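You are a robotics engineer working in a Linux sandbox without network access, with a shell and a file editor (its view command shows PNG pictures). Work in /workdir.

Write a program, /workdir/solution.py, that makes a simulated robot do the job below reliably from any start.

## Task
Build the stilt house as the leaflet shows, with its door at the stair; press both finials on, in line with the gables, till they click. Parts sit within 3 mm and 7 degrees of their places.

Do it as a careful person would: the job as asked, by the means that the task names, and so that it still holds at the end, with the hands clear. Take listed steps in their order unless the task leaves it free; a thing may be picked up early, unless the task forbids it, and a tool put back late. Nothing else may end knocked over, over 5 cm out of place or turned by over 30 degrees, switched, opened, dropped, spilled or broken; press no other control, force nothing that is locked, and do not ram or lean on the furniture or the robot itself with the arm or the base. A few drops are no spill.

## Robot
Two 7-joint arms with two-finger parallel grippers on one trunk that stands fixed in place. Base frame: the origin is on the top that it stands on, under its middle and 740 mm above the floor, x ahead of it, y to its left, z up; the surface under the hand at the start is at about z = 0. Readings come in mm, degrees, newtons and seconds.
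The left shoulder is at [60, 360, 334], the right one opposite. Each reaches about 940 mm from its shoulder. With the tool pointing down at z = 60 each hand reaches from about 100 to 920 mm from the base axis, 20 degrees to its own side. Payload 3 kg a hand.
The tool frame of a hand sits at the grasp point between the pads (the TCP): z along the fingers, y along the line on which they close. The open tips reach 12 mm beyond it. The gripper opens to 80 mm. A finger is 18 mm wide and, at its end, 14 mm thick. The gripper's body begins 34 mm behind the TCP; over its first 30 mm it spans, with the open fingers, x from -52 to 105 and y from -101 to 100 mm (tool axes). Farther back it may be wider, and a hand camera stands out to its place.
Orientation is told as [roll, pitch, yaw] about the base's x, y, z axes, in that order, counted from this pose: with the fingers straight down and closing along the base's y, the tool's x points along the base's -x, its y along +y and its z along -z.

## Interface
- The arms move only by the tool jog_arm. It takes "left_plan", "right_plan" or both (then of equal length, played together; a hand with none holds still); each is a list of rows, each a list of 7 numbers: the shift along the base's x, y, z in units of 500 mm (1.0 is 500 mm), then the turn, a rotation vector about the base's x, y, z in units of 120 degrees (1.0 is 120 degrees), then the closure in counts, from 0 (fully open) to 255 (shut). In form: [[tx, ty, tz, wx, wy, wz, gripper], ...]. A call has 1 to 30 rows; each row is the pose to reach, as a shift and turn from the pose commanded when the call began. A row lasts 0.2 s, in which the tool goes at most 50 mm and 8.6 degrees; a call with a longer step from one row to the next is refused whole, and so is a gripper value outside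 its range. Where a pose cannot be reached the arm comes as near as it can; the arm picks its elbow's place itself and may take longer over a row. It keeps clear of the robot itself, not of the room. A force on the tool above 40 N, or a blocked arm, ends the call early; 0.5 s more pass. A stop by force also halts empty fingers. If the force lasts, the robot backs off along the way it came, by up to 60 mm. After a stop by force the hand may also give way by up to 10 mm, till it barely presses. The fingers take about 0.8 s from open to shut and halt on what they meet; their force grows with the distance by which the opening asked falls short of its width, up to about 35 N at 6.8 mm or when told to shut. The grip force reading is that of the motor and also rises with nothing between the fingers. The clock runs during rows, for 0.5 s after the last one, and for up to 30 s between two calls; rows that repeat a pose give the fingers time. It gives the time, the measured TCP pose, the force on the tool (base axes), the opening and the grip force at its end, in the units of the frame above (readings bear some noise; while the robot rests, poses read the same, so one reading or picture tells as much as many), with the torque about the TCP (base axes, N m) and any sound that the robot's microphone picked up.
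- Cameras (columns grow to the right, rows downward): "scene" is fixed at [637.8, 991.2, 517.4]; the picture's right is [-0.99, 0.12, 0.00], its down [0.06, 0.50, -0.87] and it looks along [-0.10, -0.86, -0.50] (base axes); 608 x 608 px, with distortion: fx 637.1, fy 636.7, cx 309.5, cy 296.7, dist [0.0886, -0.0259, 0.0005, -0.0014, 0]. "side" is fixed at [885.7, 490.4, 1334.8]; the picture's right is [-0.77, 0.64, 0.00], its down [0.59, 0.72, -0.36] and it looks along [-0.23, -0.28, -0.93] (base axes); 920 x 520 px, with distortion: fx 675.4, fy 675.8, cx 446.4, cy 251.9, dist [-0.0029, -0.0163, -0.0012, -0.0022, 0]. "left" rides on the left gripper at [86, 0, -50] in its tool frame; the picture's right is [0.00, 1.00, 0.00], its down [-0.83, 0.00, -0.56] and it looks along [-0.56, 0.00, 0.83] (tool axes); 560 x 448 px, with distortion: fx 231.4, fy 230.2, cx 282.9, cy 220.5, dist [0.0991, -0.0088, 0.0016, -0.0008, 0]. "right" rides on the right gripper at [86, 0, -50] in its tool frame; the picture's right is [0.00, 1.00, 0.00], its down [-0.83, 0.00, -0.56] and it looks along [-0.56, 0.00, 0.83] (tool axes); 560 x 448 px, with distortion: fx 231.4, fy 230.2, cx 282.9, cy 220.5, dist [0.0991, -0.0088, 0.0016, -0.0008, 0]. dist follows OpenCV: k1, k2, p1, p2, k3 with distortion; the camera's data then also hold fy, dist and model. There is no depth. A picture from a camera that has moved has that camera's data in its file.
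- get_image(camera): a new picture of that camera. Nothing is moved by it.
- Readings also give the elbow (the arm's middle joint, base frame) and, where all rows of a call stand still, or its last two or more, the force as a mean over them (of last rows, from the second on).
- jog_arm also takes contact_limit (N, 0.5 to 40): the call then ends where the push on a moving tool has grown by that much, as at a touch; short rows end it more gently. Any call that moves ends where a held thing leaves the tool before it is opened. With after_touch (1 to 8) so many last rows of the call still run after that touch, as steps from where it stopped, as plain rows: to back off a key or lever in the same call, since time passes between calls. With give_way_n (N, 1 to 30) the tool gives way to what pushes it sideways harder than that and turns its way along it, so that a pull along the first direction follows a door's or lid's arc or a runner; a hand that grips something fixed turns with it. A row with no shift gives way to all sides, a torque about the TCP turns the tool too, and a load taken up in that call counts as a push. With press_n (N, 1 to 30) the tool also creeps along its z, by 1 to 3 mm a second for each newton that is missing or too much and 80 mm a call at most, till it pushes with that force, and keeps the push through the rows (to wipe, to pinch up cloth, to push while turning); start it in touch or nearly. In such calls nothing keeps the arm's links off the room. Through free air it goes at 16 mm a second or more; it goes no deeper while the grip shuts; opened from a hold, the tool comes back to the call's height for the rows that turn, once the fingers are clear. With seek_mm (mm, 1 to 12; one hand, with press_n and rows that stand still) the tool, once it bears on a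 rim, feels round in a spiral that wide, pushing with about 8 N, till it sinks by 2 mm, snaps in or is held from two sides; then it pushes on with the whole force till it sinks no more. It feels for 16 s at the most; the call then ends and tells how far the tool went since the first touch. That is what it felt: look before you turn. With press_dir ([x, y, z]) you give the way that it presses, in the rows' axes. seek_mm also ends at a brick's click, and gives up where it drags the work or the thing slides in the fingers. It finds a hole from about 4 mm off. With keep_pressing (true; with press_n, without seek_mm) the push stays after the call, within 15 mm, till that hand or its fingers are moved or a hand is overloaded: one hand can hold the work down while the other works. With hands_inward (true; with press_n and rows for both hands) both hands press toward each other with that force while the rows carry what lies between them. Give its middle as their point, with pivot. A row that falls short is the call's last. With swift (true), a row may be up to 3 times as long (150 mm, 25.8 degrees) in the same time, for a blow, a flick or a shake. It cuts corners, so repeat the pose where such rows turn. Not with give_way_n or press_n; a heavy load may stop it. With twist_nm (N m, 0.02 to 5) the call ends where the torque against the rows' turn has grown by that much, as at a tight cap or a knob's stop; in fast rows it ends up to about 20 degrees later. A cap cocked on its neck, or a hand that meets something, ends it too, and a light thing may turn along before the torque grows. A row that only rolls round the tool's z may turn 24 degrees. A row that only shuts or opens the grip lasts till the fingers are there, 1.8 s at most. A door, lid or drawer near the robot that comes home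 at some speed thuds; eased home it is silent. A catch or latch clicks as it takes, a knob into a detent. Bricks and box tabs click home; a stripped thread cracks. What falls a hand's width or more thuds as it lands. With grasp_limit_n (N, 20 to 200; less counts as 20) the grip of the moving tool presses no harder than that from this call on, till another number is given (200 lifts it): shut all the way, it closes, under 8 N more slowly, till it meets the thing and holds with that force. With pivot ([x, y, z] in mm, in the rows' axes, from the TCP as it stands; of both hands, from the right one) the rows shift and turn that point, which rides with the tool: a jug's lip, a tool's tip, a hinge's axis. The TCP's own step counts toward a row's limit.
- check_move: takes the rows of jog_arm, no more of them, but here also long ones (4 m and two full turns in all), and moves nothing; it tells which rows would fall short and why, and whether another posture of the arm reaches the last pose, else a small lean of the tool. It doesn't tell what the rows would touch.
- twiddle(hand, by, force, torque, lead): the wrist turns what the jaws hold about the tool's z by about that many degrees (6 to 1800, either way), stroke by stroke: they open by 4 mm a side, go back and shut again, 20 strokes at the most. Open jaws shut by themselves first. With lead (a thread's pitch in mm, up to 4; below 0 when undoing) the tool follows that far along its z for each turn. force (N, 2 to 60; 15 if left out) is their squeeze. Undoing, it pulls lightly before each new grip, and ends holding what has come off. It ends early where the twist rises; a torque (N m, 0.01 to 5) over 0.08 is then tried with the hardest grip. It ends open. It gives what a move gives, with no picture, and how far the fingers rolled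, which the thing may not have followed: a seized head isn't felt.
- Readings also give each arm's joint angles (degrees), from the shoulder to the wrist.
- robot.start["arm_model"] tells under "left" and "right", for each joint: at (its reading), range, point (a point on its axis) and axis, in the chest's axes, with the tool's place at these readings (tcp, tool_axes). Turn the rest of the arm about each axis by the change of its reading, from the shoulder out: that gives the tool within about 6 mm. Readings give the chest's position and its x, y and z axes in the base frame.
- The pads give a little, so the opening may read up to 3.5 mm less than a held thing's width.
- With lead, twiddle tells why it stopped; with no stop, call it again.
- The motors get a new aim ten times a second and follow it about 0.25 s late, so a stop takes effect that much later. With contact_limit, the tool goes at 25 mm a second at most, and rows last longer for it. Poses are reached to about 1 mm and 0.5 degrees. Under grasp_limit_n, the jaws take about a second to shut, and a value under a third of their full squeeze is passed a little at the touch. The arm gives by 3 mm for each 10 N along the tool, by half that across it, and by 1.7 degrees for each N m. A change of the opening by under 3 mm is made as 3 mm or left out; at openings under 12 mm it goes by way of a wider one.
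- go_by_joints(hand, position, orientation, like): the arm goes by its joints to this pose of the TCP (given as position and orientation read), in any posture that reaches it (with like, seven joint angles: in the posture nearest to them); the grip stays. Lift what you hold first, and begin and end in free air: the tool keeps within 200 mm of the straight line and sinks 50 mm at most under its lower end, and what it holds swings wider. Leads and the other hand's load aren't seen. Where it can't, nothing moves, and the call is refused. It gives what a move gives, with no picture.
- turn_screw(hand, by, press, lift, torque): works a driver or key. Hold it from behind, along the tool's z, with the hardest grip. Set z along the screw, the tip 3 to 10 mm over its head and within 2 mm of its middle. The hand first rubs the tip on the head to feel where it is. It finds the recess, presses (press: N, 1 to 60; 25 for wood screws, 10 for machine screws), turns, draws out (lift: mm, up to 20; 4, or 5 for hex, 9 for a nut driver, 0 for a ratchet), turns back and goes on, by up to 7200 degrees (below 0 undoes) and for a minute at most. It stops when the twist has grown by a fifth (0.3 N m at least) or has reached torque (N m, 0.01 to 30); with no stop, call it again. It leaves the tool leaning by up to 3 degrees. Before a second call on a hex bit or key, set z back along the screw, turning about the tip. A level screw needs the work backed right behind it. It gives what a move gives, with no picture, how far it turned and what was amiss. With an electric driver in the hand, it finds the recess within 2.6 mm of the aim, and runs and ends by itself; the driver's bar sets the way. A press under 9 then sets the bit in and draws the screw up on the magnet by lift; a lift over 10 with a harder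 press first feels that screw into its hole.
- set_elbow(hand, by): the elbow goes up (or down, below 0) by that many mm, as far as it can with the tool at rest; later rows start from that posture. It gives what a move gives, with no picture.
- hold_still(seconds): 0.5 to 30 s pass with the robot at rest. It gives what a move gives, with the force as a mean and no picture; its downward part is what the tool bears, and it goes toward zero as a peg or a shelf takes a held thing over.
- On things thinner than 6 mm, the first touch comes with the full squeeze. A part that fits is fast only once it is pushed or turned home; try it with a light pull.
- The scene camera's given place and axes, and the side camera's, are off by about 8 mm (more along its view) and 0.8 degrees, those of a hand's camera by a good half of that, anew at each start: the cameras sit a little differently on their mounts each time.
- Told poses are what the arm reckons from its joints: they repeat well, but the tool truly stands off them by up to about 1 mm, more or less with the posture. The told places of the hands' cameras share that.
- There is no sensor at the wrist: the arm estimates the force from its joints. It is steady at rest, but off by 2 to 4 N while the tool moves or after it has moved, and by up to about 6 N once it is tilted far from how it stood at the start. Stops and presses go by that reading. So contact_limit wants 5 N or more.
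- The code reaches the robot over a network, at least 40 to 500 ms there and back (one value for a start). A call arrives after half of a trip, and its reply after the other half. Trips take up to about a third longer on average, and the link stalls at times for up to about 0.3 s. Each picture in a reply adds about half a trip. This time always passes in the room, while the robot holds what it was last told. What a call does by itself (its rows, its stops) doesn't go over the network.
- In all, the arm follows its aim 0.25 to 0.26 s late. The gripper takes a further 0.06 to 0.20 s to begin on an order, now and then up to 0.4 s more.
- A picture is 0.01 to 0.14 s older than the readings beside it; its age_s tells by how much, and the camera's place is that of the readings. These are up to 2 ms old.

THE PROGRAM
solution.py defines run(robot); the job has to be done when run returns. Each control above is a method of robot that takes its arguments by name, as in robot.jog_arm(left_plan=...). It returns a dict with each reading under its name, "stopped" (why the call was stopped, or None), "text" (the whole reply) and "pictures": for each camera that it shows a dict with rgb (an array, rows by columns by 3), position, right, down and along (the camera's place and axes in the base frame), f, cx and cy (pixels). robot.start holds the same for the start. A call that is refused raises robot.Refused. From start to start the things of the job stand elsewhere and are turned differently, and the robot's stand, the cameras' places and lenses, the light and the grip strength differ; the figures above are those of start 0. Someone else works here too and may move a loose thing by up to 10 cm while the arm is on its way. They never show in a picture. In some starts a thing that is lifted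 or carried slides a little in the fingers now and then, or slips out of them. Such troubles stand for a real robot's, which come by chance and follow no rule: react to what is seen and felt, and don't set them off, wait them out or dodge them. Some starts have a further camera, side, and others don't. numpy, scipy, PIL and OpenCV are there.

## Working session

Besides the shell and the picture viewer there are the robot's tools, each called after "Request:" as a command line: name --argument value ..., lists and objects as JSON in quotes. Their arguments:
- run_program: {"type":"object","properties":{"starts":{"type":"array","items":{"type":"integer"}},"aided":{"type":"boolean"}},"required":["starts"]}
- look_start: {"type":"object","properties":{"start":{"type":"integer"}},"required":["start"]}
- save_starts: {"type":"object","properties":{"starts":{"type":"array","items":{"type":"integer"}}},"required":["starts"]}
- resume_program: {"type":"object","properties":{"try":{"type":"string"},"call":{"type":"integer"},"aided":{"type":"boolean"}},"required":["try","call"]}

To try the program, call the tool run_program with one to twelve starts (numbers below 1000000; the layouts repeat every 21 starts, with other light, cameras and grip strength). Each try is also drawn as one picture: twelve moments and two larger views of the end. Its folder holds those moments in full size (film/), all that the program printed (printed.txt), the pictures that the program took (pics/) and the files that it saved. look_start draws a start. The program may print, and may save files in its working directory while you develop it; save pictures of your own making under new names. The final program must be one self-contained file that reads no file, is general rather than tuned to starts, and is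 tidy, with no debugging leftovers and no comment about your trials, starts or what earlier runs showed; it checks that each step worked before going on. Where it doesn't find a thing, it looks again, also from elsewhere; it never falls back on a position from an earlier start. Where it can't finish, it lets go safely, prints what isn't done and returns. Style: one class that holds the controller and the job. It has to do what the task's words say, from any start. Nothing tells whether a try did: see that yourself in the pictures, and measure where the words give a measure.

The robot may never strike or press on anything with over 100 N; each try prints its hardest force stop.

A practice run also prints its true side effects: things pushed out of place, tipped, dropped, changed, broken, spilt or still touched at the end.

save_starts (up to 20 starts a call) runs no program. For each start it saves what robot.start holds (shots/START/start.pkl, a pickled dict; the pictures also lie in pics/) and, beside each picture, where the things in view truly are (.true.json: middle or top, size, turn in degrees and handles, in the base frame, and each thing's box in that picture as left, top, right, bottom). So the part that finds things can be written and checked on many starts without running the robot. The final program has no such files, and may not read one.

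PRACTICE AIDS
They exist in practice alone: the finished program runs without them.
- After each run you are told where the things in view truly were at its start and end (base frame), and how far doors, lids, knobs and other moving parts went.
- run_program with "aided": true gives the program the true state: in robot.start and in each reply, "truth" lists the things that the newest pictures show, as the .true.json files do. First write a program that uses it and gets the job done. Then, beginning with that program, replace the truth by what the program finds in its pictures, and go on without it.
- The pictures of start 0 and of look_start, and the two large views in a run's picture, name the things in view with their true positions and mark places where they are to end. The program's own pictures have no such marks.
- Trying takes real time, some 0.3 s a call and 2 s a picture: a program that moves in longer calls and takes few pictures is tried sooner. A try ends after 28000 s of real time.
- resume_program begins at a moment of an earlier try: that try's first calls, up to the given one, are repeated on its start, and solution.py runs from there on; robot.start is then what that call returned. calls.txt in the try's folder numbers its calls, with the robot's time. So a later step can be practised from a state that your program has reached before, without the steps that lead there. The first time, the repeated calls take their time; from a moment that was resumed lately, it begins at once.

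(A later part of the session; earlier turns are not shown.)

```bash
cd /workdir; cat src/p8_plan.py
```

```text
    # ------------------------------------------------------------------ choosing grips

    def grasps(self, shape):
        """The ways to hold a part: the tool's pose on it, the width and a cost for each.

        A small part may also be taken with the corners of the pads, by a hand that lies far over.
        """
        if shape.grasps is None:
            shape.grasps = []
            part = Record(kind="part", shape=shape, pose=np.eye(4))
            first, _, usual, _ = shape.pinches[0]
            for point, axis, width, backs, *surcharge in shape.pinches:
                pinch = self.pose(point)
                across = np.cross(axis, (1, 0, 0)) if axis[2] else (0, 0, -1)
                pinch[:3, :3] = np.transpose([np.cross(axis, across), axis, across])
                holds = [(angle, (0, 0, -back)) for angle in range(0, 360, 10) for back in backs]
                if shape.radius < 24:
                    holds += [(angle + 90 * k, (6.5, 0, -9.5)) for angle in (40, 45, 50) for k in range(4)]
                for (angle, offset), flip in itertools.product(holds, (0, 180)):
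                    tool = pinch @ self.pose(turn=(0, angle, 0)) @ self.spun(flip) @ self.pose(offset)
                    if all(self.box_gap(self.hand_boxes(width + slack), tool, [part], 3) > gap
                           for slack, gap in ((6, 1.8), (1, 0.3))):
                        cost = (3 * offset[0] - offset[2] + 0.3 * norm(np.subtract(point, first))
                                + 2 * abs(width - usual) + sum(surcharge))
                        shape.grasps.append(Record(tool=tool, width=width, cost=cost))
        return shape.grasps

    def over(self, tool, height):
        """A tool on its way up from a grip; if it closes aslant or lies low, it first backs out."""
        low = tool[2, 3] < 22.5 and tool[2, 2] > -0.8
        back = min(height, 70 if low else 30 if abs(tool[2, 1]) > 0.1 else 0)
        return self.raised(tool @ self.pose((0, 0, -back)), height - back)

    def room_at(self, thing, pose, grasp, slacks, held):
        """A cost for how tight and how blind it is to come down on a part at a pose, and the best opening.

        A part that is held already is taken as it sits, even if it touches the hand.
        """
        tool, things, least = pose @ grasp.tool, self.standing(thing), 0.5 if held else 2
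        part, best = self.changed(thing, pose=pose), (np.inf, None)
        for slack in slacks:
            opening, gap = min(grasp.width + 2 * slack, self.FULL_OPENING), np.inf
            for height in (0, 12, 30, 60):
                passing, own = self.over(tool, height), [] if held and not height else [part]
                gap = min(gap, self.hand_gap(passing, opening, things, most=10))
                if gap < least or self.box_gap(self.hand_boxes(opening), passing, own, most=2) < 0.9 * least:
                    break
            else:
                best = min(best, (max(0, 9 - gap) ** 2 + 1.5 * (slacks[-1] - slack), opening))
            if gap < least:
                break
        cost, opening = best
        if opening:
            camera = self.carry(self.raised(tool, 12), self.CAMERA_PLACE)
            points = self.carry(self.raised(pose, 12), thing.shape.skin[:40, :3])
            cost += 300 * max(0, np.mean(self.free_share(camera, points, things) < 1) - 0.15)
        return cost, opening

    def has_headroom(self, thing, pose):
        """Whether a part at a pose is free to go straight up; holes and slots may hold it."""
        points = self.carry(pose, thing.shape.cloud.T[::4])
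        middle = self.carry(pose, thing.shape.middle)
        points[:, :2] += 2.5 * self.unit(middle[:2] - points[:, :2])
        return all(self.free_share(middle + (0, 0, 1e4), points + (0, 0, 3 if self.is_loose(other) else 15),
                                   [other]).min() > 1 for other in self.standing(thing))

    def is_loose(self, thing):
        return not thing.seat and thing.kind not in ("board", *self.FIXTURES)

    def has_porch(self, stance, things):
        """Whether an arm can leave a stance by some porch, and come back to it."""
        gap = functools.partial(self.gap_to_things, things=things)
        ways = (self.leg(stance, corners, gap) for corners in self.porches(stance))
        return any(way and self.keeps_to(way[-1], way[::-1]) for way in ways)

    def access(self, arm, thing, pose, grasp, opening):
        """An arm's stances at a part with this pose and clear above it, or None if it has none."""
        tool, things = pose @ grasp.tool, self.standing(thing)
        stance = self.stance(arm, tool, opening=opening, load=thing, grasp=inv(grasp.tool))
        if not stance:
            return None
        for rise in range(30, 200, 10):
            top = self.over(tool, rise)
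            if min(self.hand_gap(top, opening, things + [self.changed(thing, pose=pose)]),
                   self.load_gap(thing.shape, top @ stance.grasp, things)) >= self.TRAVEL_GAP:
                break
        way, least = self.follow(stance, self.line(tool, top)), self.TRAVEL_GAP - 2 * bool(arm.load)
        if (way and min(self.link_gap(each, things) for each in [stance] + way) >= least
                and self.has_porch(way[-1], things)):
            return Record(low=stance, top=way[-1], rise=rise)
        return None

    def awkwardness(self, arm, tools, most_lean):
        """Costs for poses that grow with lean and turn, across the robot's middle, and with each vain try."""
        leans = self.lean(tools, (0, 0, -1))
        costs = (leans ** 1.5 / 8 + 0.02 * abs(self.twist(self.TOOL_DOWN, tools))
                 + 0.15 * np.maximum(0, -tools[..., 1, 3] * np.sign(arm.points[0, 1])))
        for vain in arm.vain:
            near = norm(tools[..., :2, 3] - vain[:2, 3], axis=-1) < 60
            costs += 30 * near * (norm((tools - vain)[..., :3, :3], axis=(-2, -1)) < 0.5)
        return np.where((leans < most_lean) & (self.least(self.hand_boxes(10), tools, 2) > -1), costs, np.inf)

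    def holder(self, thing):
        return next((arm for arm in self.arms.values() if arm.load is thing), None)

    @staticmethod
    def once(known, key, method, *arguments):
        """What a method gives; it is worked out only the first time, and kept in known."""
        if key not in known:
            known[key] = method(*arguments)
        return known[key]

    def options(self, thing, goals, arms, grasps, known, picking=False, dearest=np.inf):
        """Arms, grips and goals that leave room to set a part down, and if picking, to pick it up.

        They come by rising cost. Room is checked, and adds to the cost, only as they come up.
        """
        tools, queue = np.array([grasp.tool for grasp in grasps]), []
        for side, arm in enumerate(arms):
            costs = self.awkwardness(arm, np.array(goals)[:, None] @ tools, 95)
            costs += [grasp.cost for grasp in grasps]
            costs += self.awkwardness(arm, thing.pose @ tools, 65) if picking else 0
            queue += [(costs[index, k], side, index, k, None) for index, k in np.argwhere(costs < dearest)]
        heapq.heapify(queue)
        while queue and queue[0][0] < dearest:
            cost, side, index, k, ends = heapq.heappop(queue)
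            arm, grasp = arms[side], grasps[k]
            if ends:
                yield Record(arm=arm, grasp=grasp, index=index, cost=cost, ends=ends)
                continue
            ends = []
            for pose, slacks in [(thing.pose, (4, 7, 10))] * picking + [(goals[index], (3, 5, 8))]:
                if cost < dearest:
                    key = slacks, grasp.width, (pose @ grasp.tool + 0.013).round(1).tobytes()
                    tightness, opening = self.once(known, key, self.room_at, thing, pose, grasp, slacks,
                                                   bool(arm.load))
                    cost += tightness
                    ends.append((key, pose, opening))
            if cost < dearest:
                heapq.heappush(queue, (cost, side, index, k, ends))

    def in_reach(self, thing, option, known):
        """Whether the arm gets to both ends of an option; its stances there are then added to it."""
        found = []
        for key, pose, opening in option.ends:
            found.append(self.once(known, (key, option.arm.name), self.access, option.arm, thing,
                                   pose, option.grasp, opening))
            if not found[-1]:
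                return False
        option.pick, option.place = found[0], found[-1]
        return True

    def present_grasp(self, arm):
        return Record(tool=inv(arm.grasp), width=arm.width, cost=0)

    def plan_move(self, thing, goals, grasps=None, dearest=np.inf, known=None):
        """The cheapest way for one hand to bring a part to one of the goals, or None."""
        holder, known = self.holder(thing), {} if known is None else known
        if holder:
            options = self.options(thing, goals, [holder], [self.present_grasp(holder)], known)
        elif self.has_headroom(thing, thing.pose) and self.has_headroom(thing, goals[0]):
            options = self.options(thing, goals, list(self.arms.values()),
                                   grasps or self.grasps(thing.shape), known, True, dearest)
        else:
            return None
        return next((option for option in options if self.in_reach(thing, option, known)), None)

    # ------------------------------------------------------------------ laying a part aside

    def beyond_table(self, spots):
        """How far spots lie outside the part of the table that the things first stood on."""
        return (spots @ self.table[:, :2].T + self.table[:, 2]).max(axis=-1)

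    def free_spots(self, thing):
        """A few spots on the table with room about them for a part, the handiest first."""
        spots = np.mgrid[330:720:30, -300:600:30].reshape(2, -1).T.astype(float)
        spots = spots[self.beyond_table(spots) < 15]
        others = np.vstack([self.carry(each.pose, each.shape.cloud.T[::5])[:, :2]
                            for each in self.standing(thing)])
        room = cdist(spots, others).min(axis=1) - norm(thing.shape.half[:2])
        from_house = norm(spots - self.board.pose[:2, 3], axis=1) - thing.shape.radius
        costs = (0.2 * abs(spots[:, 0] - 540) + 0.05 * abs(spots[:, 1] - 350)
                 - np.minimum(room, 80) - 0.7 * np.minimum(from_house, 290))
        best = []
        for spot in spots[room > 10][np.argsort(costs[room > 10])]:
            if len(best) < 3 and all(norm(spot - other) > 70 for other in best):
                best.append(spot)
        return best

    def lying_poses(self, thing, spot, rest):
        """A part on the table at a spot, with the same side up as in a rest and turned every way."""
        parts = [self.changed(thing, pose=self.spun(yaw) @ rest) for yaw in range(0, 360, 30)]
        return [self.moved(part.pose, (*(spot - self.middle(part)[:2]), -self.lowest(part))) for part in parts]

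    @contextlib.contextmanager
    def supposing(self, things, pose):
        """Takes parts to lie at another pose for a while."""
        poses, loads = [thing.pose for thing in things], [arm.load for arm in self.arms.values()]
        for thing in things:
            thing.pose = pose
            if holder := self.holder(thing):
                holder.load = None
        yield
        for thing, start in zip(things, poses):
            thing.pose = start
        for arm, load in zip(self.arms.values(), loads):
            arm.load = load

    def plan_aside(self, thing, rest, suits=lambda: True, height=0):
        """A move that lays a part in a rest at a free spot where it suits; or None."""
        known = {}
        for spot in self.free_spots(thing):
            poses = [self.raised(pose, height) for pose in self.lying_poses(thing, spot, rest)]
            while poses and (plan := self.plan_move(thing, poses, known=known)):
                plan.pose = poses.pop(plan.index)
                with self.supposing([thing], plan.pose):
                    if suits():
                        return plan
        return None

    # ------------------------------------------------------------------ drawing a fallen part out

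    def presses(self, thing):
        """Arms and tool poses with room to set shut fingers on top of a part; the handiest first."""
        points, things, found = self.carry(thing.pose, thing.shape.cloud.T), self.standing(thing), []
        for offset in [(0, 0), *self.oval(0, 0, 0.45 * thing.shape.radius, 8)]:
            spot = self.middle(thing)[:2] + offset
            below = points[norm(points[:, :2] - spot, axis=1) < 9, 2]
            if not len(below):
                continue
            for yaw, lean in itertools.product(range(0, 360, 20), (0, 20, -20, 40, -40, 60)):
                tool = self.spun(yaw) @ self.pose(turn=(0, lean, 0)) @ self.TOOL_DOWN
                tips = self.carry(tool, np.array([(-9.5, 0, 12), (9.5, 0, 12)]))
                tips = tips[tips[:, 2] < tips[:, 2].min() + 1]
                tool = self.moved(tool, (*spot, below.max()) - tips.mean(axis=0))
                if all(self.hand_gap(self.over(tool, height), 0, things, 6) > 3 for height in (0, 12, 30, 60)):
                    found += [(self.awkwardness(arm, tool, 65) + 2 * norm(offset), arm, tool)
                              for arm in self.arms.values()]
        return [(arm, tool) for _, arm, tool in sorted(found, key=lambda each: each[0])]

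    def overlap(self, thing, pose, others):
        """How many points of a part at a pose lie within other things; a touch at its sides is none."""
        points = self.carry(pose, thing.shape.cloud.T[::2])
        points[:, :2] += 2.5 * self.unit(self.carry(pose, thing.shape.middle)[:2] - points[:, :2])
        return sum(self.covered(each.shape.planes, self.carry(inv(each.pose), points)).sum() for each in others)

    def laid_flat(self, thing):
        """The pose of a part on the table right below it, on the side that it has most nearly down."""
        axes = np.vstack([thing.pose[:3, :3].T, -thing.pose[:3, :3].T])
        turn = Rotation.align_vectors((0, 0, 1), axes[axes[:, 2].argmax()])[0].as_rotvec(degrees=True)
        return self.lying_poses(thing, self.middle(thing)[:2], self.pose(turn=turn) @ thing.pose)[0]

    def slides(self, thing):
        """Poses to which a part is free to slide and where it can be gripped; first those on the table.

        It may slide off the board or a rack, but not onto one.
        """
        things, flat, goals = self.standing(thing), self.laid_flat(thing), []
        ledges = [each for each in things if each.kind in ("board", *self.RACKS)]
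        below = [each for each in ledges if self.overlap(thing, self.raised(thing.pose, -3), [each]) > 3]
        checks = [(self.raised(thing.pose, 4), things), (self.raised(flat, 3), self.without(ledges, below))]
        allowed = [self.overlap(thing, *check) for check in checks]
        for heading in range(0, 360, 15):
            for length in range(5, 211, 5):
                shift = length * self.spun(heading)[:3, 0]
                overlaps = [self.overlap(thing, self.moved(pose, shift), others) for pose, others in checks]
                if np.greater(overlaps, allowed).any() or self.beyond_table((self.middle(thing) + shift)[:2]) > 60:
                    break
                if length % 30 == 0:
                    aloft = self.overlap(thing, self.moved(flat, shift + (0, 0, 1)), things) > 0
                    goals.append((length + 300 * aloft, self.moved(thing.pose if aloft else flat, shift)))
        for _, goal in sorted(goals, key=lambda each: each[0]):
            with self.supposing([thing], goal):
                free = self.plan_move(thing, [goal])
            if free:
                yield goal

    def plan_drag(self, thing):
        """A way to slide a part to where it can be gripped, with shut fingers pressed on it; or None."""
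        presses, things, known = self.presses(thing), self.standing(thing), {}
        for goal in itertools.islice(self.slides(thing), 12 * bool(presses)):
            shift = self.carry(goal, thing.shape.middle) - self.middle(thing)
            for k, (arm, tool) in enumerate(presses[:150]):
                poses = self.line(tool, self.moved(tool, shift * (1, 1, 0)), 10) + [self.moved(tool, shift)]
                if all(self.hand_gap(pose, 0, things, 6) > 3 for pose in poses):
                    grasp = Record(tool=inv(thing.pose) @ tool, width=0)
                    start = self.once(known, k, self.access, arm, thing, thing.pose, grasp, 0)
                    end = start and self.access(arm, thing, self.moved(thing.pose, shift), grasp, 0)
                    if end and self.keeps_to(start.low, [end.low]):
                        return Record(arm=arm, grasp=grasp, pick=start, place=end, cost=0)
        return None

    # ------------------------------------------------------------------ from hand to hand

    def hands_fit(self, first, second, least=5):
        """Whether two hands can hold a part in these grips, and each come and go along its fingers."""
        boxes = [self.hand_boxes(min(grasp.width + self.PASSING_SLACK, self.FULL_OPENING))
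                 for grasp in (first, second)]
        edges = [(each[:, :1] + self.CUBE_EDGES * (each[:, 1:] - each[:, :1])).reshape(-1, 3) for each in boxes]
        for backs in ((0, 0), (25, 0), (0, 25), (60, 0), (0, 60)):
            tools = [grasp.tool @ self.pose((0, 0, -back)) for grasp, back in zip((first, second), backs)]
            for k in (0, 1):
                points = self.carry(inv(tools[k]) @ tools[1 - k], edges[1 - k])
                if self.box_distances(np.float32(boxes[k]), np.float32(points.T)).min() < least:
                    return False
        return True

    def meeting_poses(self, thing, options):
        """Poses of a part in the air, with each of two hands on its own side of it; the handiest first."""
        sides = [np.sign(option.arm.points[0, 1]) for option in options]
        across = sum(side * option.grasp.tool[:3, 2] for side, option in zip(sides, options))
        level = self.pose(turn=Rotation.align_vectors((0, -1, 0), across)[0].as_rotvec(degrees=True))
        poses = [self.pose(place, (0, 0, yaw)) @ self.pose(turn=(0, roll, 0)) @ level @ self.pose(-thing.shape.middle)
                 for place in ((560, -100, 250), (560, 100, 280), (600, 0, 330))
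                 for yaw in (0, -25, 25) for roll in range(0, 360, 30)]
        costs = sum(self.awkwardness(option.arm, np.array(poses) @ option.grasp.tool, 110) for option in options)
        costs += self.random.uniform(0, 30, len(poses))
        return [poses[k] for k in np.argsort(costs)[:40] if costs[k] < np.inf]

    def meeting(self, thing, options, pose):
        """For each of two arms its stance with the part at a pose, and backed away from it; or None."""
        things, stances = self.standing(thing), []
        for option in options:
            tool = pose @ option.grasp.tool
            near = self.stance(option.arm, tool, load=thing, grasp=inv(option.grasp.tool),
                               opening=min(option.grasp.width + self.PASSING_SLACK, self.FULL_OPENING))
            away = self.line(tool, tool @ self.pose((0, 0, -80 - thing.shape.radius)))
            way = near and self.follow(self.changed(near, load=None), away)
            if not way or min(self.gap_to_things(each, things) for each in [near] + way) < 20:
                return None
            stances.append(Record(near=near, away=way[-1]))
        for one, other in (stances, stances[::-1]):
            if (self.gap_between(one.near, other.away) < self.TRAVEL_GAP
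                    or not self.has_porch(one.near, things) or not self.has_porch(one.away, things)):
                return None
        return stances

    def distinct(self, options, count):
        """The first so many options with another arm or another grip each."""
        best = {}
        for option in itertools.takewhile(lambda _: len(best) < count, options):
            best.setdefault((option.arm.name, id(option.grasp)), option)
        return list(best.values())

    def plan_pass(self, thing, goals):
        """A way to bring a part to one of the goals by passing it from hand to hand, or None."""
        holder, grasps, known = self.holder(thing), self.grasps(thing.shape), {}
        arms = list(self.arms.values())
        if holder:
            firsts = [Record(arm=holder, grasp=self.present_grasp(holder), cost=0)]
        else:
            free = self.has_headroom(thing, thing.pose)
            firsts = self.distinct(self.options(thing, [thing.pose], arms, grasps, known), 200 * free)
        seconds = self.distinct(self.options(thing, goals, self.without(arms, [holder]), grasps, known),
                                400 * bool(firsts))
        pairs = [(first, second) for first in firsts for second in seconds if first.arm is not second.arm]
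        pairs.sort(key=lambda pair: pair[0].cost + pair[1].cost
                   + 80 * pair[0].grasp.tool[:3, 2] @ pair[1].grasp.tool[:3, 2])
        usable = ((first, second) for first, second in pairs[:6000]
                  if self.hands_fit(first.grasp, second.grasp) and self.in_reach(thing, second, known)
                  and (holder or self.in_reach(thing, first, known)))
        for pair in itertools.islice(usable, 25):
            for pose in self.meeting_poses(thing, pair):
                if stances := self.meeting(thing, pair, pose):
                    return Record(first=pair[0], second=pair[1], giving=stances[0], taking=stances[1])
        return None

    # ------------------------------------------------------------------ the watching hand

    def watch_worth(self, watcher, worker, thing):
        """How much a watching camera adds to what the working hand's own camera sees of a part."""
        view = self.imagined_view(watcher, worker)
        weights = self.visible_edges(view, thing, [thing] + self.standing())[3]
        rays = self.unit(np.array([self.camera(view)[:3, 3], self.carry(worker.tool, self.CAMERA_PLACE)])
                         - self.middle(thing))
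        return weights.sum() * norm(np.cross(*rays)) / norm(self.camera(view)[:3, 3] - self.middle(thing))

    def post_watcher(self, thing, access, height, *others):
        """Takes the other hand to where it sees a part that is held that high over a low stance.

        It keeps clear of the working arm's stances in that access and in the others.
        """
        worker = self.changed(access.low, tool=self.raised(access.low.tool, height))
        thing = self.changed(thing, pose=worker.tool @ worker.grasp)
        stances = [stance for each in (access, *others) for stance in (each.low, each.top)]
        watcher, posts = self.other(worker), []
        side = np.sign(watcher.points[0, 1])
        tools = [self.view_pose(self.middle(thing), distance, -side * heading, dip)
                 for heading in range(-10, 191, 20) for distance in (250, 300, 370, 450)
                 for dip in (12, 28, 42)]
        for stance in [watcher] + [self.stance(watcher, tool) for tool in tools]:
            if (stance and abs(stance.joints[4]) < 110 and min(self.gap_between(stance, each) for each in stances) > 30
                    and self.hand_gap(stance.tool, stance.opening, self.standing()) > 20
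                    and self.link_gap(stance, self.standing()) > 20):
                tried = any(norm((stance.tool - vain)[:, 3]) < 130 for vain in watcher.vain[-2:])
                favour = 0.2 if tried else 1.5 if stance is watcher else 1
                posts.append((favour * self.watch_worth(stance, worker, thing), stance))
        for _, stance in sorted(posts, key=lambda post: -post[0])[:8]:
            if self.try_travel(watcher, stance):
                return
        self.park(watcher)
```

```bash
cd /workdir; cat src/p91_handle.py
```

```text
    # ------------------------------------------------------------------ picking and placing

    def house(self):
        return [self.board] + [thing for thing in self.things if thing.seat]

    @staticmethod
    def home(seat):
        return seat.base.pose @ seat.pose

    def lose(self, thing, reason):
        """Puts a thing down as missing, and ends the present attempt."""
        self.miss(thing)
        raise RuntimeError(f"the {thing.kind} {reason}")

    def confirm(self, thing, views):
        """Measures a lying part anew."""
        turn = thing.kind != "jar" or abs(thing.pose[2, 2]) < 0.9
        merit = self.search_about(thing, views, thing.pose, self.spread((2, 2, 0), (0, 0, 3 * turn)),
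                                  self.on_level(2, 4 * turn))
        if merit < (0.2 if thing.astray else 0.3):
            self.lose(thing, "is not where it was")

    def lift(self, arm, rise):
        """Takes a tool up from a grip, slowly at first."""
        start, slow, out, top = (self.over(arm.tool, height) for height in (0, 15, 30, rise))
        self.jog(arm, self.line(start, slow, 5) + self.line(slow, out, 20) + self.line(out, top, 20))

    def close_on(self, arm, thing, grasp, poses):
        """Leads open fingers through poses onto a part and shuts them. Tells whether they hold it."""
        opening = arm.opening
        self.jog(arm, poses, contact_limit=9)
        if norm((arm.tool - poses[-1])[:, 3]) < 2.5:
            self.set_opening(arm, 0)
            if max(grasp.width - 4.5, 1.5) < arm.opening < grasp.width + 3:
                arm.load, arm.grasp = thing, inv(arm.tool) @ thing.pose
                arm.width = min(grasp.width, arm.opening + 1.5)
                return True
            self.set_opening(arm, opening)
        return False

    def grip(self, thing, plan):
        """Comes down on a part and takes hold of it."""
        top, out, tool = (self.over(thing.pose @ plan.grasp.tool, height) for height in (plan.pick.rise, 29, 0))
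        self.glide(plan.arm, top)
        if not self.close_on(plan.arm, thing, plan.grasp, self.line(top, out, 10) + self.line(out, tool, 10)):
            plan.arm.vain.append(tool)
            self.lift(plan.arm, plan.pick.rise)
            self.lose(thing, "is not felt where it was seen")

    def approach(self, plan):
        self.set_opening(plan.arm, plan.pick.low.opening)
        self.travel(plan.arm, plan.pick.top)

    def pick(self, thing, plan):
        self.approach(plan)
        self.confirm(thing, [self.look(plan.arm)])
        self.grip(thing, plan)
        self.lift(plan.arm, plan.pick.rise)

    def two_views(self, arm):
        """A view of each hand; where they disagree, that of this hand counts."""
        views = [self.look(arm), self.look(self.other(arm))]
        views[0].play, views[1].play = 0.15, 1.0
        return views

    def both_views(self, arm):
        """A view of each hand, and the house measured anew as the working hand sees it."""
        views = self.two_views(arm)
        self.fit(views, [(self.house(), self.spread((1.5, 1.5, 0.4), (0.02, 0.02, 0.5)))], (5, 3, 2))
        if self.merit(self.board, views) < 0.2:
            self.lose(self.board, "is not where it was")
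        return views

    def search_load(self, arm, views, slack):
        """Seeks a held part in the plane of the pads, more widely if it has slid. Tells its merit."""
        for shift, turn, count in ((4, 5, 1200), (12, 5, 5000), (16, 20, 6000), (4, 5, 1200)):
            start, slide = arm.load.pose, self.spread((shift, 0.3, shift), (0.5, turn, 0.5), arm.tool)
            merit = self.search_about(arm.load, views, arm.tool, slide, slack, count)
            if merit > 0.6 and self.travelled(arm.load, start) < 2:
                break
        return merit

    def measure_load(self, arm, views, base=None):
        """Measures how a part sits in the fingers, and where the part that is to bear it is.

        Tells whether the part is made out, and how far it has slid.
        """
        load, start = arm.load, arm.load.pose
        slack = self.spread((1.5, 0.5, 1.5), (0.7, 2, 0.7), arm.tool)
        merit = self.search_load(arm, views, slack)
        plain = merit > self.LEAST_MERIT + 0.1 * (self.travelled(load, start) > 10)
        if not plain:
            load.pose = start
        groups = [([load], slack)]
        if base:
            groups.append(([base], self.spread((0.4, 0.4, 0.3), (0.1, 0.1, 0.3))))
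        if base and base is not self.board:
            groups.append((self.without(self.house(), [base]), self.spread(0.2, 0.05)))
        self.fit(views, groups, (3, 2, 1.5, 1.5))
        arm.grasp = inv(arm.tool) @ load.pose
        return plain, self.travelled(load, start)

    def lower(self, arm, goal, entry):
        """Lowers a held part into its place. Tells how far above it the part has stopped."""
        tool = goal @ inv(arm.grasp)
        high = self.raised(tool, entry + 2)
        self.glide(arm, high, 5)
        self.jog(arm, [high] + self.line(high, self.raised(tool, -0.8), 1.5), contact_limit=8)
        return arm.tool[2, 3] - tool[2, 3]

    def rub_in(self, arm, height, radius):
        """Leads a part that bears on a rim round a spiral, so lightly that what is below stays.

        The part stands that high above its place; tells how high it stands afterwards.
        """
        level, shares = arm.tool[2, 3] - height, np.linspace(0, 1, 19)
        places = radius * (0.4 + 0.6 * shares) * np.exp(4.5j * np.pi * shares)
        spiral = [self.moved(arm.tool, (place.real, place.imag, 0)) for place in places]
        self.jog(arm, spiral + [arm.tool], press_n=2, press_dir=[0, 0, -1])
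        self.glide(arm, self.raised(arm.tool, level - 0.8 - arm.tool[2, 3]), 1.5, contact_limit=8)
        return arm.tool[2, 3] - level

    def release(self, arm, access):
        arm.load = None
        self.set_opening(arm, access.low.opening)
        self.lift(arm, access.rise)

    def put_down(self, plan):
        """Sets a held part down on the table."""
        arm, thing = plan.arm, plan.arm.load
        self.travel(arm, plan.place.top)
        self.measure_load(arm, [self.look(arm)])
        access = self.way_in(thing, self.raised(plan.pose, 3))
        self.lower(arm, self.raised(plan.pose, -2), 8)
        self.release(arm, access)
        thing.pose, thing.astray = plan.pose, False

    def drag(self, thing, plan):
        """Slides a part along with shut fingers pressed on its top, and then looks for it."""
        arm, shift = plan.arm, (plan.place.low.tool - plan.pick.low.tool)[:3, 3] * (1, 1, 0)
        self.approach(plan)
        self.confirm(thing, [self.look(arm)])
        top, out, tool = (self.over(thing.pose @ plan.grasp.tool, height) for height in (plan.pick.rise, 29, 0))
        self.glide(arm, top)
        self.jog(arm, self.line(top, out, 10) + self.line(out, self.raised(tool, -4), 4), contact_limit=6)
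        strokes = int(norm(shift) / 55) + 1
        for _ in range(strokes if norm((arm.tool - tool)[:, 3]) < 8 else 0):
            if not self.glide(arm, self.moved(arm.tool, shift / strokes), 3, press_n=4, press_dir=[0, 0, -1]):
                break
        thing.pose = self.moved(thing.pose, (arm.tool - tool)[:3, 3])
        self.lift(arm, plan.place.rise)
        self.lose(thing, "had to be drawn out")

    def hand_over(self, plan):
        """Passes a held part to the other hand."""
        giver, taker, thing = plan.first.arm, plan.second.arm, plan.first.arm.load
        self.park(taker)
        self.set_opening(taker, plan.taking.near.opening)
        self.travel(giver, plan.giving.near)
        if not self.try_travel(taker, plan.taking.away):
            raise RuntimeError("the hands do not get together")
        self.measure_load(giver, self.two_views(taker))
        if not self.hands_fit(self.present_grasp(giver), plan.second.grasp, 2):
            raise RuntimeError(f"the {thing.kind} has slid too far in the fingers")
        tool = thing.pose @ plan.second.grasp.tool
        self.glide(taker, tool @ self.pose((0, 0, -60)))
        taken = self.close_on(taker, thing, plan.second.grasp, self.line(taker.tool, tool, 10))
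        leaver, stances = (giver, plan.giving) if taken else (taker, plan.taking)
        leaver.load = None
        self.set_opening(leaver, stances.near.opening)
        self.glide(leaver, leaver.tool @ inv(stances.near.tool) @ stances.away.tool, 15)
        if not taken:
            raise RuntimeError(f"the other hand does not get hold of the {thing.kind}")
        self.measure_load(taker, self.two_views(taker))

    def bring_over(self, arm, seat, twin):
        """Carries a held part high over its seat, and looks at it from new sides till it is plain."""
        thing, watcher = arm.load, self.other(arm)
        for _ in range(3):
            access = self.way_in(thing, self.home(seat) @ twin)
            self.travel(arm, access.top)
            self.post_watcher(thing, access, seat.entry + 7)
            plain, slide = self.measure_load(arm, self.both_views(arm), seat.base)
            if plain and slide < 5:
                break
            watcher.vain.append(watcher.tool)

    def hover(self, arm, seat, twin):
        """Holds a part just over its seat and measures both there. Returns the stances for going in."""
        access = self.way_in(arm.load, self.home(seat) @ twin)
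        for _ in range(3):
            self.glide(arm, self.raised(access.low.tool, seat.entry + 7), 15)
            _, slide = self.measure_load(arm, self.both_views(arm), seat.base)
            access = self.way_in(arm.load, self.home(seat) @ twin)
            if slide < 4:
                break
        return access

    def goes_in(self, arm, seat, aim):
        """Lowers a held part toward a seat and rubs it in if need be. Tells whether it is in."""
        height = self.lower(arm, aim, seat.entry)
        for radius in () if seat.kind == "finial" else (2, 3.2):
            if 0.35 * seat.entry <= height < seat.entry + 3:
                height = self.rub_in(arm, height, radius)
        return height < 0.35 * seat.entry

    def insert(self, arm, seat, twin):
        """Sets a held part into its seat. If it stays out, it is lifted and tried a little aside."""
        thing = arm.load
        self.bring_over(arm, seat, twin)
        top = arm.tool[2, 3]
        try:
            for nudge in self.NUDGES:
                access = self.hover(arm, seat, twin)
                goal = self.home(seat) @ twin
                along_pads = self.unit(np.cross(access.low.tool[:3, 1], (0, 0, 1)))
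                if self.goes_in(arm, seat, self.moved(goal, nudge * along_pads)):
                    self.release(arm, access)
                    thing.pose = goal
                    return
            arm.vain.append(arm.tool)
            raise RuntimeError(f"the {thing.kind} does not go in")
        except RuntimeError:
            self.lift(arm, max(30, top - arm.tool[2, 3]))
            raise

    def way_in(self, thing, goal):
        """The stances for setting a held part down at a pose."""
        plan = self.plan_move(thing, [goal])
        if not plan:
            raise RuntimeError(f"the {thing.kind} has slid too far in the fingers")
        return plan.place

    def check_seat(self, arm, thing):
        """Measures a part that was let go, and notes whether it sits in a seat."""
        anchor, pose = self.board.pose, thing.pose
        views = self.both_views(arm)
        thing.pose = self.board.pose @ inv(anchor) @ pose
        if thing.kind == "finial":
            self.measure_roof(views, thing)
        turn = 0 if thing.kind == "jar" else 3
        self.fit(views, [([thing], self.spread(1.5, (2, 2, turn)))], (4, 3, 2, 1.5, 1.5))
        self.settle(thing)
        if self.merit(thing, views) < self.LEAST_MERIT or not thing.seat:
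            self.lose(thing, "is not seen in its seat")

    def measure_roof(self, views, finial):
        """Measures how far the roof, with its finials, has slid along its ridge."""
        roof, = self.of_kind("roof")
        group = [roof] + [each for each in self.of_kind("finial") if each.seat or each is finial]
        self.fit(views, [(group, self.spread((3, 0.2, 0.2), 0.1, roof.pose))], (6, 4, 3, 2, 1.5))

    def roof_slip(self):
        """The shift by which the roof stands off its seat along its ridge."""
        roof, = self.of_kind("roof")
        home = self.home(roof.seat)
        return home[:3, 0] * (home[:3, 0] @ (roof.pose - home)[:3, 3])

    def sits(self, thing, seat):
        """Whether a part sits in a seat. A loose finial may be turned anyhow, and the roof may slide."""
        seen = inv(self.home(seat)) @ thing.pose @ self.nearest_twin(thing, seat)
        loose, turn = seat.kind == "finial" and not seat.clicked, abs(self.twist(np.eye(4), seen))
        off = (seen[:3, 3] - (0, 0, 2 * loose)) * (0.4 if seat.kind == "roof" else 1, 1, 1)
        return (norm(off) < 2.5 + loose and self.lean(seen) < 6 + 4 * loose
                and (turn < 6 or loose or seat.kind == "jar"))

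    def settle(self, thing):
        """Notes the seat that a part sits in. One that bears others takes on the seat's sides."""
        thing.seat = next((seat for seat in self.seats if seat.kind == thing.kind and self.sits(thing, seat)), None)
        if thing.seat and any(seat.base is thing for seat in self.seats):
            thing.pose = thing.pose @ self.nearest_twin(thing, thing.seat)

    def nearest_twin(self, thing, seat):
        """The turn that leaves a part looking the same and brings it most in line with a seat."""
        return min(thing.shape.twins, key=lambda twin: abs(self.twist(self.home(seat), thing.pose @ twin)))

    def press_on(self, finial, seat):
        """Takes a finial on its peg by its cross, turns it and presses it home.

        The hand also keeps the roof from sliding along its ridge, and draws it back if it has.
        """
        cross = self.pose((0, 0, 25.5), (0, 0, 90)) @ self.TOOL_DOWN
        grasps = [Record(tool=twin @ cross, width=4, cost=0) for twin in finial.shape.twins]
        twin = self.nearest_twin(finial, seat)
        plan = self.plan_move(finial, [self.home(seat) @ twin], grasps)
        if not plan:
            raise RuntimeError("no hand can turn the finial")
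        arm = plan.arm
        self.approach(plan)
        self.post_watcher(finial, plan.pick, 0)
        self.check_seat(arm, finial)
        self.grip(finial, plan)
        slip = self.roof_slip()
        tool = self.moved(arm.tool, -slip, (0, 0, self.twist(finial.pose, self.home(seat) @ twin)))
        self.glide(arm, tool, 1)
        for thing in [seat.base] + [each for each in self.of_kind("finial") if each.seat]:
            thing.pose = self.moved(thing.pose, -slip)
        self.clicked = seat.clicked
        for force in (8, 12, 16, 20, 25, 30, 30):
            if not self.clicked:
                self.jog(arm, [self.raised(tool, arm.tool[2, 3] - tool[2, 3])] * 8, press_n=force)
        seat.clicked = self.clicked
        self.release(arm, plan.place)
        finial.pose = self.home(seat) @ twin
        self.check_seat(arm, finial)
        if not seat.clicked:
            raise RuntimeError("the finial does not click")
```

```bash
cd /workdir; cat src/p92_job.py src/p90_stock.py
```

```text
    # ------------------------------------------------------------------ the job

    def make_seats(self):
        """The leaflet's steps: each part, what bears it, its place there, and how deep it goes in."""
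        steps = [("stilt", "board", (x, y, 6), 0, 12) for y in (44, 2) for x in (-44, 44)]
        steps += [("floor", "board", (0, 23, 66), 0, 11),
                  ("window wall", "floor", (0, 35.5, 8), 0, 8),
                  ("door wall", "floor", (0, -35.5, 8), 0, 8),
                  ("gable", "floor", (-59.5, 0, 8), 90, 8), ("gable", "floor", (59.5, 0, 8), 90, 8),
                  ("jar", "board", (47, -62, 13), 0, 5), ("stair", "board", (0, -53.5, 13), 0, 5),
                  ("roof", "floor", (0, 0, 40.3), 0, 12),
                  ("finial", "roof", (-57, 0, 82), 0, 8), ("finial", "roof", (57, 0, 82), 0, 8)]
        return [Record(kind=kind, base=self.of_kind(base)[0], entry=entry, clicked=False, mishaps=0,
                       pose=self.pose(place, (0, 0, yaw))) for kind, base, place, yaw, entry in steps]

    def of_kind(self, kind):
        return [thing for thing in self.things if thing.kind == kind]

    def twins(self, seat):
        """The ways in which a part may go into its seat; a finial first goes on loose, turned anyhow."""
        if seat.kind == "finial":
            return [self.pose((0, 0, 2.5), (0, 0, yaw)) for yaw in range(0, 360, 20)]
        return self.shapes[seat.kind].twins

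    def goals(self, seat):
        return [self.home(seat) @ twin for twin in self.twins(seat)]

    def lay_aside(self, thing, plan):
        if not self.holder(thing):
            self.pick(thing, plan)
        self.put_down(plan)

    def pass_on(self, thing, plan):
        """Hands a part over; one that lies is only picked up, and measured for a new plan."""
        if self.holder(thing):
            self.hand_over(plan)
        else:
            self.pick(thing, plan.first)
            self.measure_load(plan.first.arm, [self.look(plan.first.arm)])

    def plan_regrip(self, thing, goals):
        """A move that lays a part down so that one hand can then bring it to a goal, or None."""
        known = {}
        return self.plan_aside(thing, self.first_rests(thing.kind)[0],
                               lambda: self.plan_move(thing, goals, None, self.FAIR_COST, known))

    def clear_neighbour(self, thing, goals):
        """Lays aside a loose part that hinders another one, where it lies or at its goal."""
        places = np.array([self.middle(thing), goals[0][:3, 3]])
        loose = sorted(filter(self.is_loose, self.standing(thing)),
                       key=lambda each: cdist(self.carry(each.pose, each.shape.corners), places).min())
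        stuck = not self.plan_move(thing, [thing.pose])
        for count in range(1, 6 if stuck else 3):
            with self.supposing(loose[:count], self.pose((0, 0, -1000))):
                helps = (self.plan_move(thing, [thing.pose]) if stuck else
                         self.plan_move(thing, goals, dearest=self.FAIR_COST) or self.plan_regrip(thing, goals))
            for other in loose[count - 1::-1] if helps else []:
                if plan := self.plan_aside(other, other.pose):
                    self.lay_aside(other, plan)
                    return True
        return False

    def set_down(self, arm):
        """Frees a hand. Its part is laid down as it was laid out if that can be done, or else as it hangs."""
        thing = arm.load
        if plan := self.plan_aside(thing, self.first_rests(thing.kind)[0]):
            self.put_down(plan)
            return
        for height in (0, 10, 25):
            if plan := self.plan_aside(thing, self.TOOL_DOWN @ arm.grasp, height=height):
                self.put_down(plan)
                self.lose(thing, "had to be laid down as it hung")
        raise RuntimeError(f"there is no room for the {thing.kind}")

    def empty_hands(self):
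        for arm in self.arms.values():
            if arm.load:
                self.set_down(arm)

    def make_way(self, thing, goals):
        """Does one thing toward bringing a part to a goal, if one hand cannot do that at once."""
        holder = self.holder(thing)
        if (holder or thing.astray) and (plan := self.plan_pass(thing, goals)):
            self.pass_on(thing, plan)
        elif plan := self.plan_regrip(thing, goals):
            self.lay_aside(thing, plan)
        elif holder:
            self.set_down(holder)
        elif thing.astray and (plan := self.plan_aside(thing, thing.pose)):
            self.lay_aside(thing, plan)
        elif thing.astray and (plan := self.plan_drag(thing)):
            self.drag(thing, plan)
        elif not self.clear_neighbour(thing, goals):
            if not (plan := self.plan_pass(thing, goals)):
                return False
            self.pass_on(thing, plan)
        return True

    def candidates(self, seat):
        """The parts for a seat: one that is held or lies on the board, or else all, the farthest first."""
        things = [thing for thing in self.of_kind(seat.kind) if not thing.seat]
        things.sort(key=lambda thing: (thing.astray, -thing.pose[0, 3]))
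        return ([thing for thing in things if self.holder(thing)]
                or [thing for thing in things if thing.astray and
                    abs(self.carry(inv(self.board.pose), self.middle(thing))[:2]).max() < 110] or things)

    def choose(self, seat):
        """A part for a seat and a plan for it, after making way for it if need be."""
        dearest = self.FAIR_COST
        for rounds_left in range(10, -1, -1):
            things, goals = self.candidates(seat), self.goals(seat)
            for thing in things:
                if plan := self.plan_move(thing, goals, dearest=dearest):
                    return thing, plan
            if dearest == np.inf:
                break
            if rounds_left < 2 or not any(self.make_way(thing, goals) for thing in things):
                dearest = np.inf
        seat.mishaps += 3
        self.empty_hands()
        self.lose(things[0], "cannot be gripped")

    def fill(self, seat):
        thing, plan = self.choose(seat)
        twin = self.twins(seat)[plan.index]
        if not self.holder(thing):
            self.post_watcher(thing, plan.place, seat.entry + 7, plan.pick)
            self.pick(thing, plan)
        seat.clicked = False
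        self.insert(plan.arm, seat, twin)
        self.check_seat(plan.arm, thing)

    def occupant(self, seat):
        return next((thing for thing in self.things if thing.seat is seat), None)

    def open_seats(self):
        return [seat for seat in self.seats
                if not self.occupant(seat) or (seat.kind == "finial" and not seat.clicked)]

    def work_on(self, seat):
        """Does what is next for a seat. After a mishap the job goes on from how things then are."""
        try:
            if seat.mishaps % 3 == 2:
                self.empty_hands()
            if self.occupant(seat):
                self.press_on(self.occupant(seat), seat)
            else:
                self.fill(seat)
        except (RuntimeError, self.robot.Refused) as mishap:
            seat.mishaps += 1
            if seat.mishaps > 11:
                raise
            print(f"Trying again: {mishap}.")
        self.find_missing()

    def inspect(self):
        """Looks at the finished house from all round."""
        views = self.look_about(self.middle(self.board) + (0, 0, 90), 290, 40, 3)
        self.check_things(self.house(), views)
        self.find_missing()

    def centre_roof(self):
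        """Draws the roof back by a finial if it stands off its seat."""
        for seat in self.seats[:-3:-1] * 2:
            if norm(self.roof_slip()) > 1.5:
                self.work_on(seat)

    def build(self):
        self.take_stock()
        self.seats = self.make_seats()
        for _ in range(3):
            while seats := self.open_seats():
                self.work_on(seats[0])
            self.centre_roof()
            self.inspect()
            if not self.open_seats():
                return
        raise RuntimeError("parts keep leaving their seats")

    def clear_hands(self):
        """Sets down what a hand still holds, and takes both hands away."""
        for _ in range(3):
            with contextlib.suppress(RuntimeError, self.robot.Refused):
                self.empty_hands()
        for arm in self.arms.values():
            with contextlib.suppress(RuntimeError, self.robot.Refused):
                self.back_off(arm)
                self.park(arm)

    def run(self):
        try:
            self.build()
        except (RuntimeError, self.robot.Refused) as trouble:
            left = ", ".join(seat.kind for seat in self.open_seats()) if self.seats else "all parts"
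            print(f"Not done, since {trouble}. Not in place: {left or 'nothing that is known of'}.")
        self.clear_hands()


def run(robot):
    StiltHouseBuilder(robot).run()
    # ------------------------------------------------------------------ taking stock

    def look_from(self, arm, target, distance, heading, dip):
        """A view of a point from there, or None if the hand does not get there."""
        stance = self.stance(arm, self.view_pose(target, distance, heading, dip))
        roomy = stance and self.gap_to_things(stance, self.standing()) > 24
        return self.look(arm) if roomy and self.try_travel(arm, stance) else None

    def look_over(self, hand):
        """Views from high up of a hand's side of the table."""
        views = [self.look_from(self.arms[hand], *outlook) for outlook in self.OUTLOOKS[hand]]
        return [view for view in views if view]

    def look_about(self, place, distance, dip, count):
        """Views of a place from some sides, by the nearer hand as far as it gets there."""
        views, taken = [], []
        for arm in sorted(self.arms.values(), key=lambda each: norm(each.points[0] - place)):
            if len(views) < count and not arm.load:
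                self.keep_away(self.other(arm), place)
                side = np.sign(arm.points[0, 1])
                for heading in -side * np.array([0, 80, 160, -70, 120, 40, -35, 200]):
                    if len(views) < count and all(abs((heading - each + 180) % 360 - 180) > 35 for each in taken):
                        if view := self.look_from(arm, place, distance, heading, dip):
                            views.append(view)
                            taken.append(heading)
        return views

    def keep_away(self, arm, place):
        """Parks an arm that stands near a place."""
        balls = self.arm_balls(arm)
        if (norm(balls[:, :2] - place[:2], axis=1) - balls[:, 3]).min() < 170:
            self.park(arm)

    def first_rests(self, kind):
        """How a part is laid out for the job."""
        heights = {"stilt": 6, "gable": 16, "window wall": 16, "door wall": 16, "finial": 8}
        return self.pose([(0, 0, heights.get(kind, 0))], (0, 90 * (kind == "finial"), 0))

    def fallen_rests(self, shape, count=2000):
        """Many ways in which a part may lie: on any side or aslant, on the table or on things."""
        hull = ConvexHull(shape.corners)
        slants = self.random.normal(size=(count, 3)) * self.random.choice((1e-3, 0.15, 0.6), (count, 1))
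        downs = self.unit(hull.equations[self.some_faces(hull, count), :3] + slants)
        poses = self.pose(turn=self.unit(np.cross(downs, (0, 0, -1))) * np.degrees(np.arccos(-downs[:, 2:])))
        poses[:, 2, 3] = (self.random.choice((0, 0, 0, 0, 8, 17, 17, 17, 45, 74), count)
                          - (poses[:, 2, :3] @ shape.corners.T).min(axis=1))
        return poses

    def discover(self, kind, views):
        """Finds a thing as it is laid out; if the views do not show it, it is sought in more."""
        for more in (None, "left", "right"):
            views = views + (self.look_over(more) if more else [])
            thing, merit = self.find(kind, views, self.first_rests(kind))
            if merit > (0.1 if kind == "board" else 0.25):
                self.things.append(thing)
                return thing
        raise RuntimeError(f"no {kind} is seen")

    def add_rack(self, kind):
        """Puts a rack under the row of parts that stand in it."""
        places = np.array([thing.pose[:2, 3] for thing in self.things if thing.kind in self.RACKS[kind]])
        x, y = np.linalg.svd(places - places.mean(axis=0))[2][0]
        pose = self.pose((*places.mean(axis=0), 0), (0, 0, np.degrees(np.arctan2(y, x))))
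        self.things.append(self.make_thing(kind, pose))

    def calibrate(self, views, things, reaches):
        """Finds how both cameras sit on their mounts from things that many views share."""
        for view in views:
            view.play = 0.3
        groups = [([thing], self.on_level(4, 4)) for thing in things]
        self.fit(views, groups, reaches, eyes=list(self.arms.values()))

    def calibrate_roughly(self, views):
        """Turns each view so that it shows the board in its place, and calibrates from that."""
        pose, aligned = self.board.pose, []
        for view in views:
            merit = self.search_about(self.board, [view], pose, self.spread(10, (0, 0, 2)),
                                      self.spread(5, 1))
            if merit > 0.45:
                camera = self.camera(view)
                view.offset = inv(camera) @ pose @ inv(self.board.pose) @ camera
                aligned.append(view)
            self.board.pose = pose
        self.calibrate(aligned, [self.board], (2, 3, 2, 2))

    def tell_walls_apart(self, views):
        """Swaps the two walls if the views suit that better."""
        walls = [thing for thing in self.things if thing.kind in ("window wall", "door wall")]
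        merits = []
        for _ in range(2):
            walls[0].pose, walls[1].pose = walls[1].pose, walls[0].pose
            merits.append(sum(self.merit(wall, views) for wall in walls))
        if merits[0] > merits[1]:
            walls[0].pose, walls[1].pose = walls[1].pose, walls[0].pose

    def take_stock(self):
        """Finds the board, the leaflet and all parts, and calibrates both cameras on them."""
        sides = {hand: self.look_over(hand) for hand in ("right", "left")}
        views = sides["right"] + sides["left"]
        self.board = self.discover("board", views)
        self.calibrate_roughly(views)
        self.discover("leaflet", views)
        for rack, kinds in self.RACKS.items():
            for kind in kinds:
                self.discover(kind, sides["right"])
            self.add_rack(rack)
        self.tell_walls_apart(sides["right"])
        for kind in ("roof", "floor", "jar", "finial", "finial", "stair"):
            self.discover(kind, sides["left"])
        for arm in self.arms.values():
            side = np.sign(arm.points[0, 1])
            near = (self.look_from(arm, self.middle(self.board), 240, -side * heading, dip)
                    for heading, dip in ((160, 75), (80, 55), (0, 70)))
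            views += [view for view in near if view]
            self.park(arm)
        parts = [thing for thing in self.things if thing.kind != "leaflet"]
        self.calibrate(views, parts, (4, 3, 2, 1.5, 1.5))
        self.table = ConvexHull([self.middle(thing)[:2] for thing in parts]).equations

    # ------------------------------------------------------------------ finding a part again

    def best_place(self, thing, views, distance):
        """Where the views best show a missing part, with the merit.

        It may be where it was, in a seat close by, shifted on the table, or fallen over.
        """
        near, found = (self.middle(thing), distance), []
        seats = [seat for seat in self.seats if seat.kind == thing.kind and not self.occupant(seat)
                 and norm((self.home(seat) - thing.pose)[:2, 3]) < 12]
        seated = [min(self.goals(seat), key=lambda goal: abs(self.twist(goal, thing.pose))) for seat in seats]
        for pose in [thing.pose] + seated:
            same = self.changed(thing, pose=pose)
            found.append((same, self.search_about(same, views, pose, self.spread(2, 4), self.spread(1.5, 2))))
        rests = np.array([self.first_rests(thing.kind)[0], thing.pose])
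        for level in (True, False):
            if max(merit for _, merit in found) < 0.6:
                found.append(self.find(thing.kind, views, rests, near, level))
            rests = self.fallen_rests(thing.shape)
        return max(found, key=lambda each: each[1])

    def seek(self, thing):
        """Looks for a missing part about its last place, in ever wider rings. Returns the close views."""
        place, views = np.append(self.middle(thing)[:2], max(40, 0.6 * self.middle(thing)[2])), []
        for distance, dip, ring in ((270, 65, 200), (330, 48, 300), (420, 75, 900)):
            views += self.look_about(place, distance, dip, 3)
            found, merit = self.best_place(thing, views, ring) if views else (None, 0)
            if merit > 0.25:
                self.things.append(found)
                close = self.look_about(self.middle(found), 150 + thing.shape.radius, 60, 2)
                self.things.pop()
                found, merit = self.best_place(found, close + views[-3:], 40)
                if merit > 0.4:
                    thing.pose = self.raised(found.pose, max(0, -self.lowest(found)))
                    return close + views
        raise RuntimeError(f"the {thing.kind} is not found again")

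    def check_things(self, things, views):
        """Measures things anew in views that show them; those that are not there go missing.

        Parts that others have been built upon cannot have left their seats.
        """
        for thing in things:
            if thing.seat and not self.has_headroom(thing, thing.pose):
                continue
            if sum(self.visible_edges(view, thing, self.things)[3].sum() for view in views) > 60:
                seen = self.changed(thing)
                self.things = self.without(self.things, [thing])
                merit = self.search_about(seen, views, seen.pose, self.spread(1.5, 2), self.spread(1.5, 2))
                self.things.append(thing)
                shift, turn = self.difference(thing.pose, seen.pose)
                if merit < 0.2 or (merit > 0.4 and (norm(shift) > 2.5 or norm(turn) > 6)):
                    self.miss(thing)

    def landed(self, thing):
        """The pose of a part that has sunk straight down onto what is below it."""
        points = self.carry(thing.pose, thing.shape.cloud.T[::4])
        shares = self.free_share(self.middle(thing) + (0, 0, 1e4), points * (1, 1, 0), self.standing(thing))
        return self.raised(thing.pose, -max(0, (points[:, 2] - np.maximum(0, 1e4 * (1 - shares))).min()))

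    def miss(self, thing):
        if self.holder(thing):
            self.holder(thing).load = None
            thing.pose = self.landed(thing)
        self.things = self.without(self.things, [thing])
        self.missing.append(thing)
        thing.seat, thing.astray = None, True

    def find_missing(self):
        """Finds all missing parts again, and checks what lies round about them."""
        for arm in self.arms.values():
            if self.missing and not arm.load:
                self.back_off(arm)
        checked = []
        while self.missing:
            thing, start = self.missing[0], self.missing[0].pose
            views = self.seek(thing)
            if thing is self.board:
                for part in self.house()[1:]:
                    part.pose = thing.pose @ inv(start) @ part.pose
            self.things.append(self.missing.pop(0))
            self.settle(thing)
            checked.append(thing)
            near = [each for each in self.without(self.standing(), checked + self.missing) if each.kind not in self.FIXTURES
                    and norm(self.middle(each) - self.middle(thing)) < 120 + each.shape.radius]
            self.check_things(near, views)
            checked += near

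    def back_off(self, arm):
        """Takes a low hand straight up, if it is free to go."""
        way = self.leg(arm, [self.raised(arm.tool, max(0, 170 - arm.tool[2, 3]))], self.gap)
        if way:
            self.jog(arm, [stance.tool for stance in way[1:]])
```

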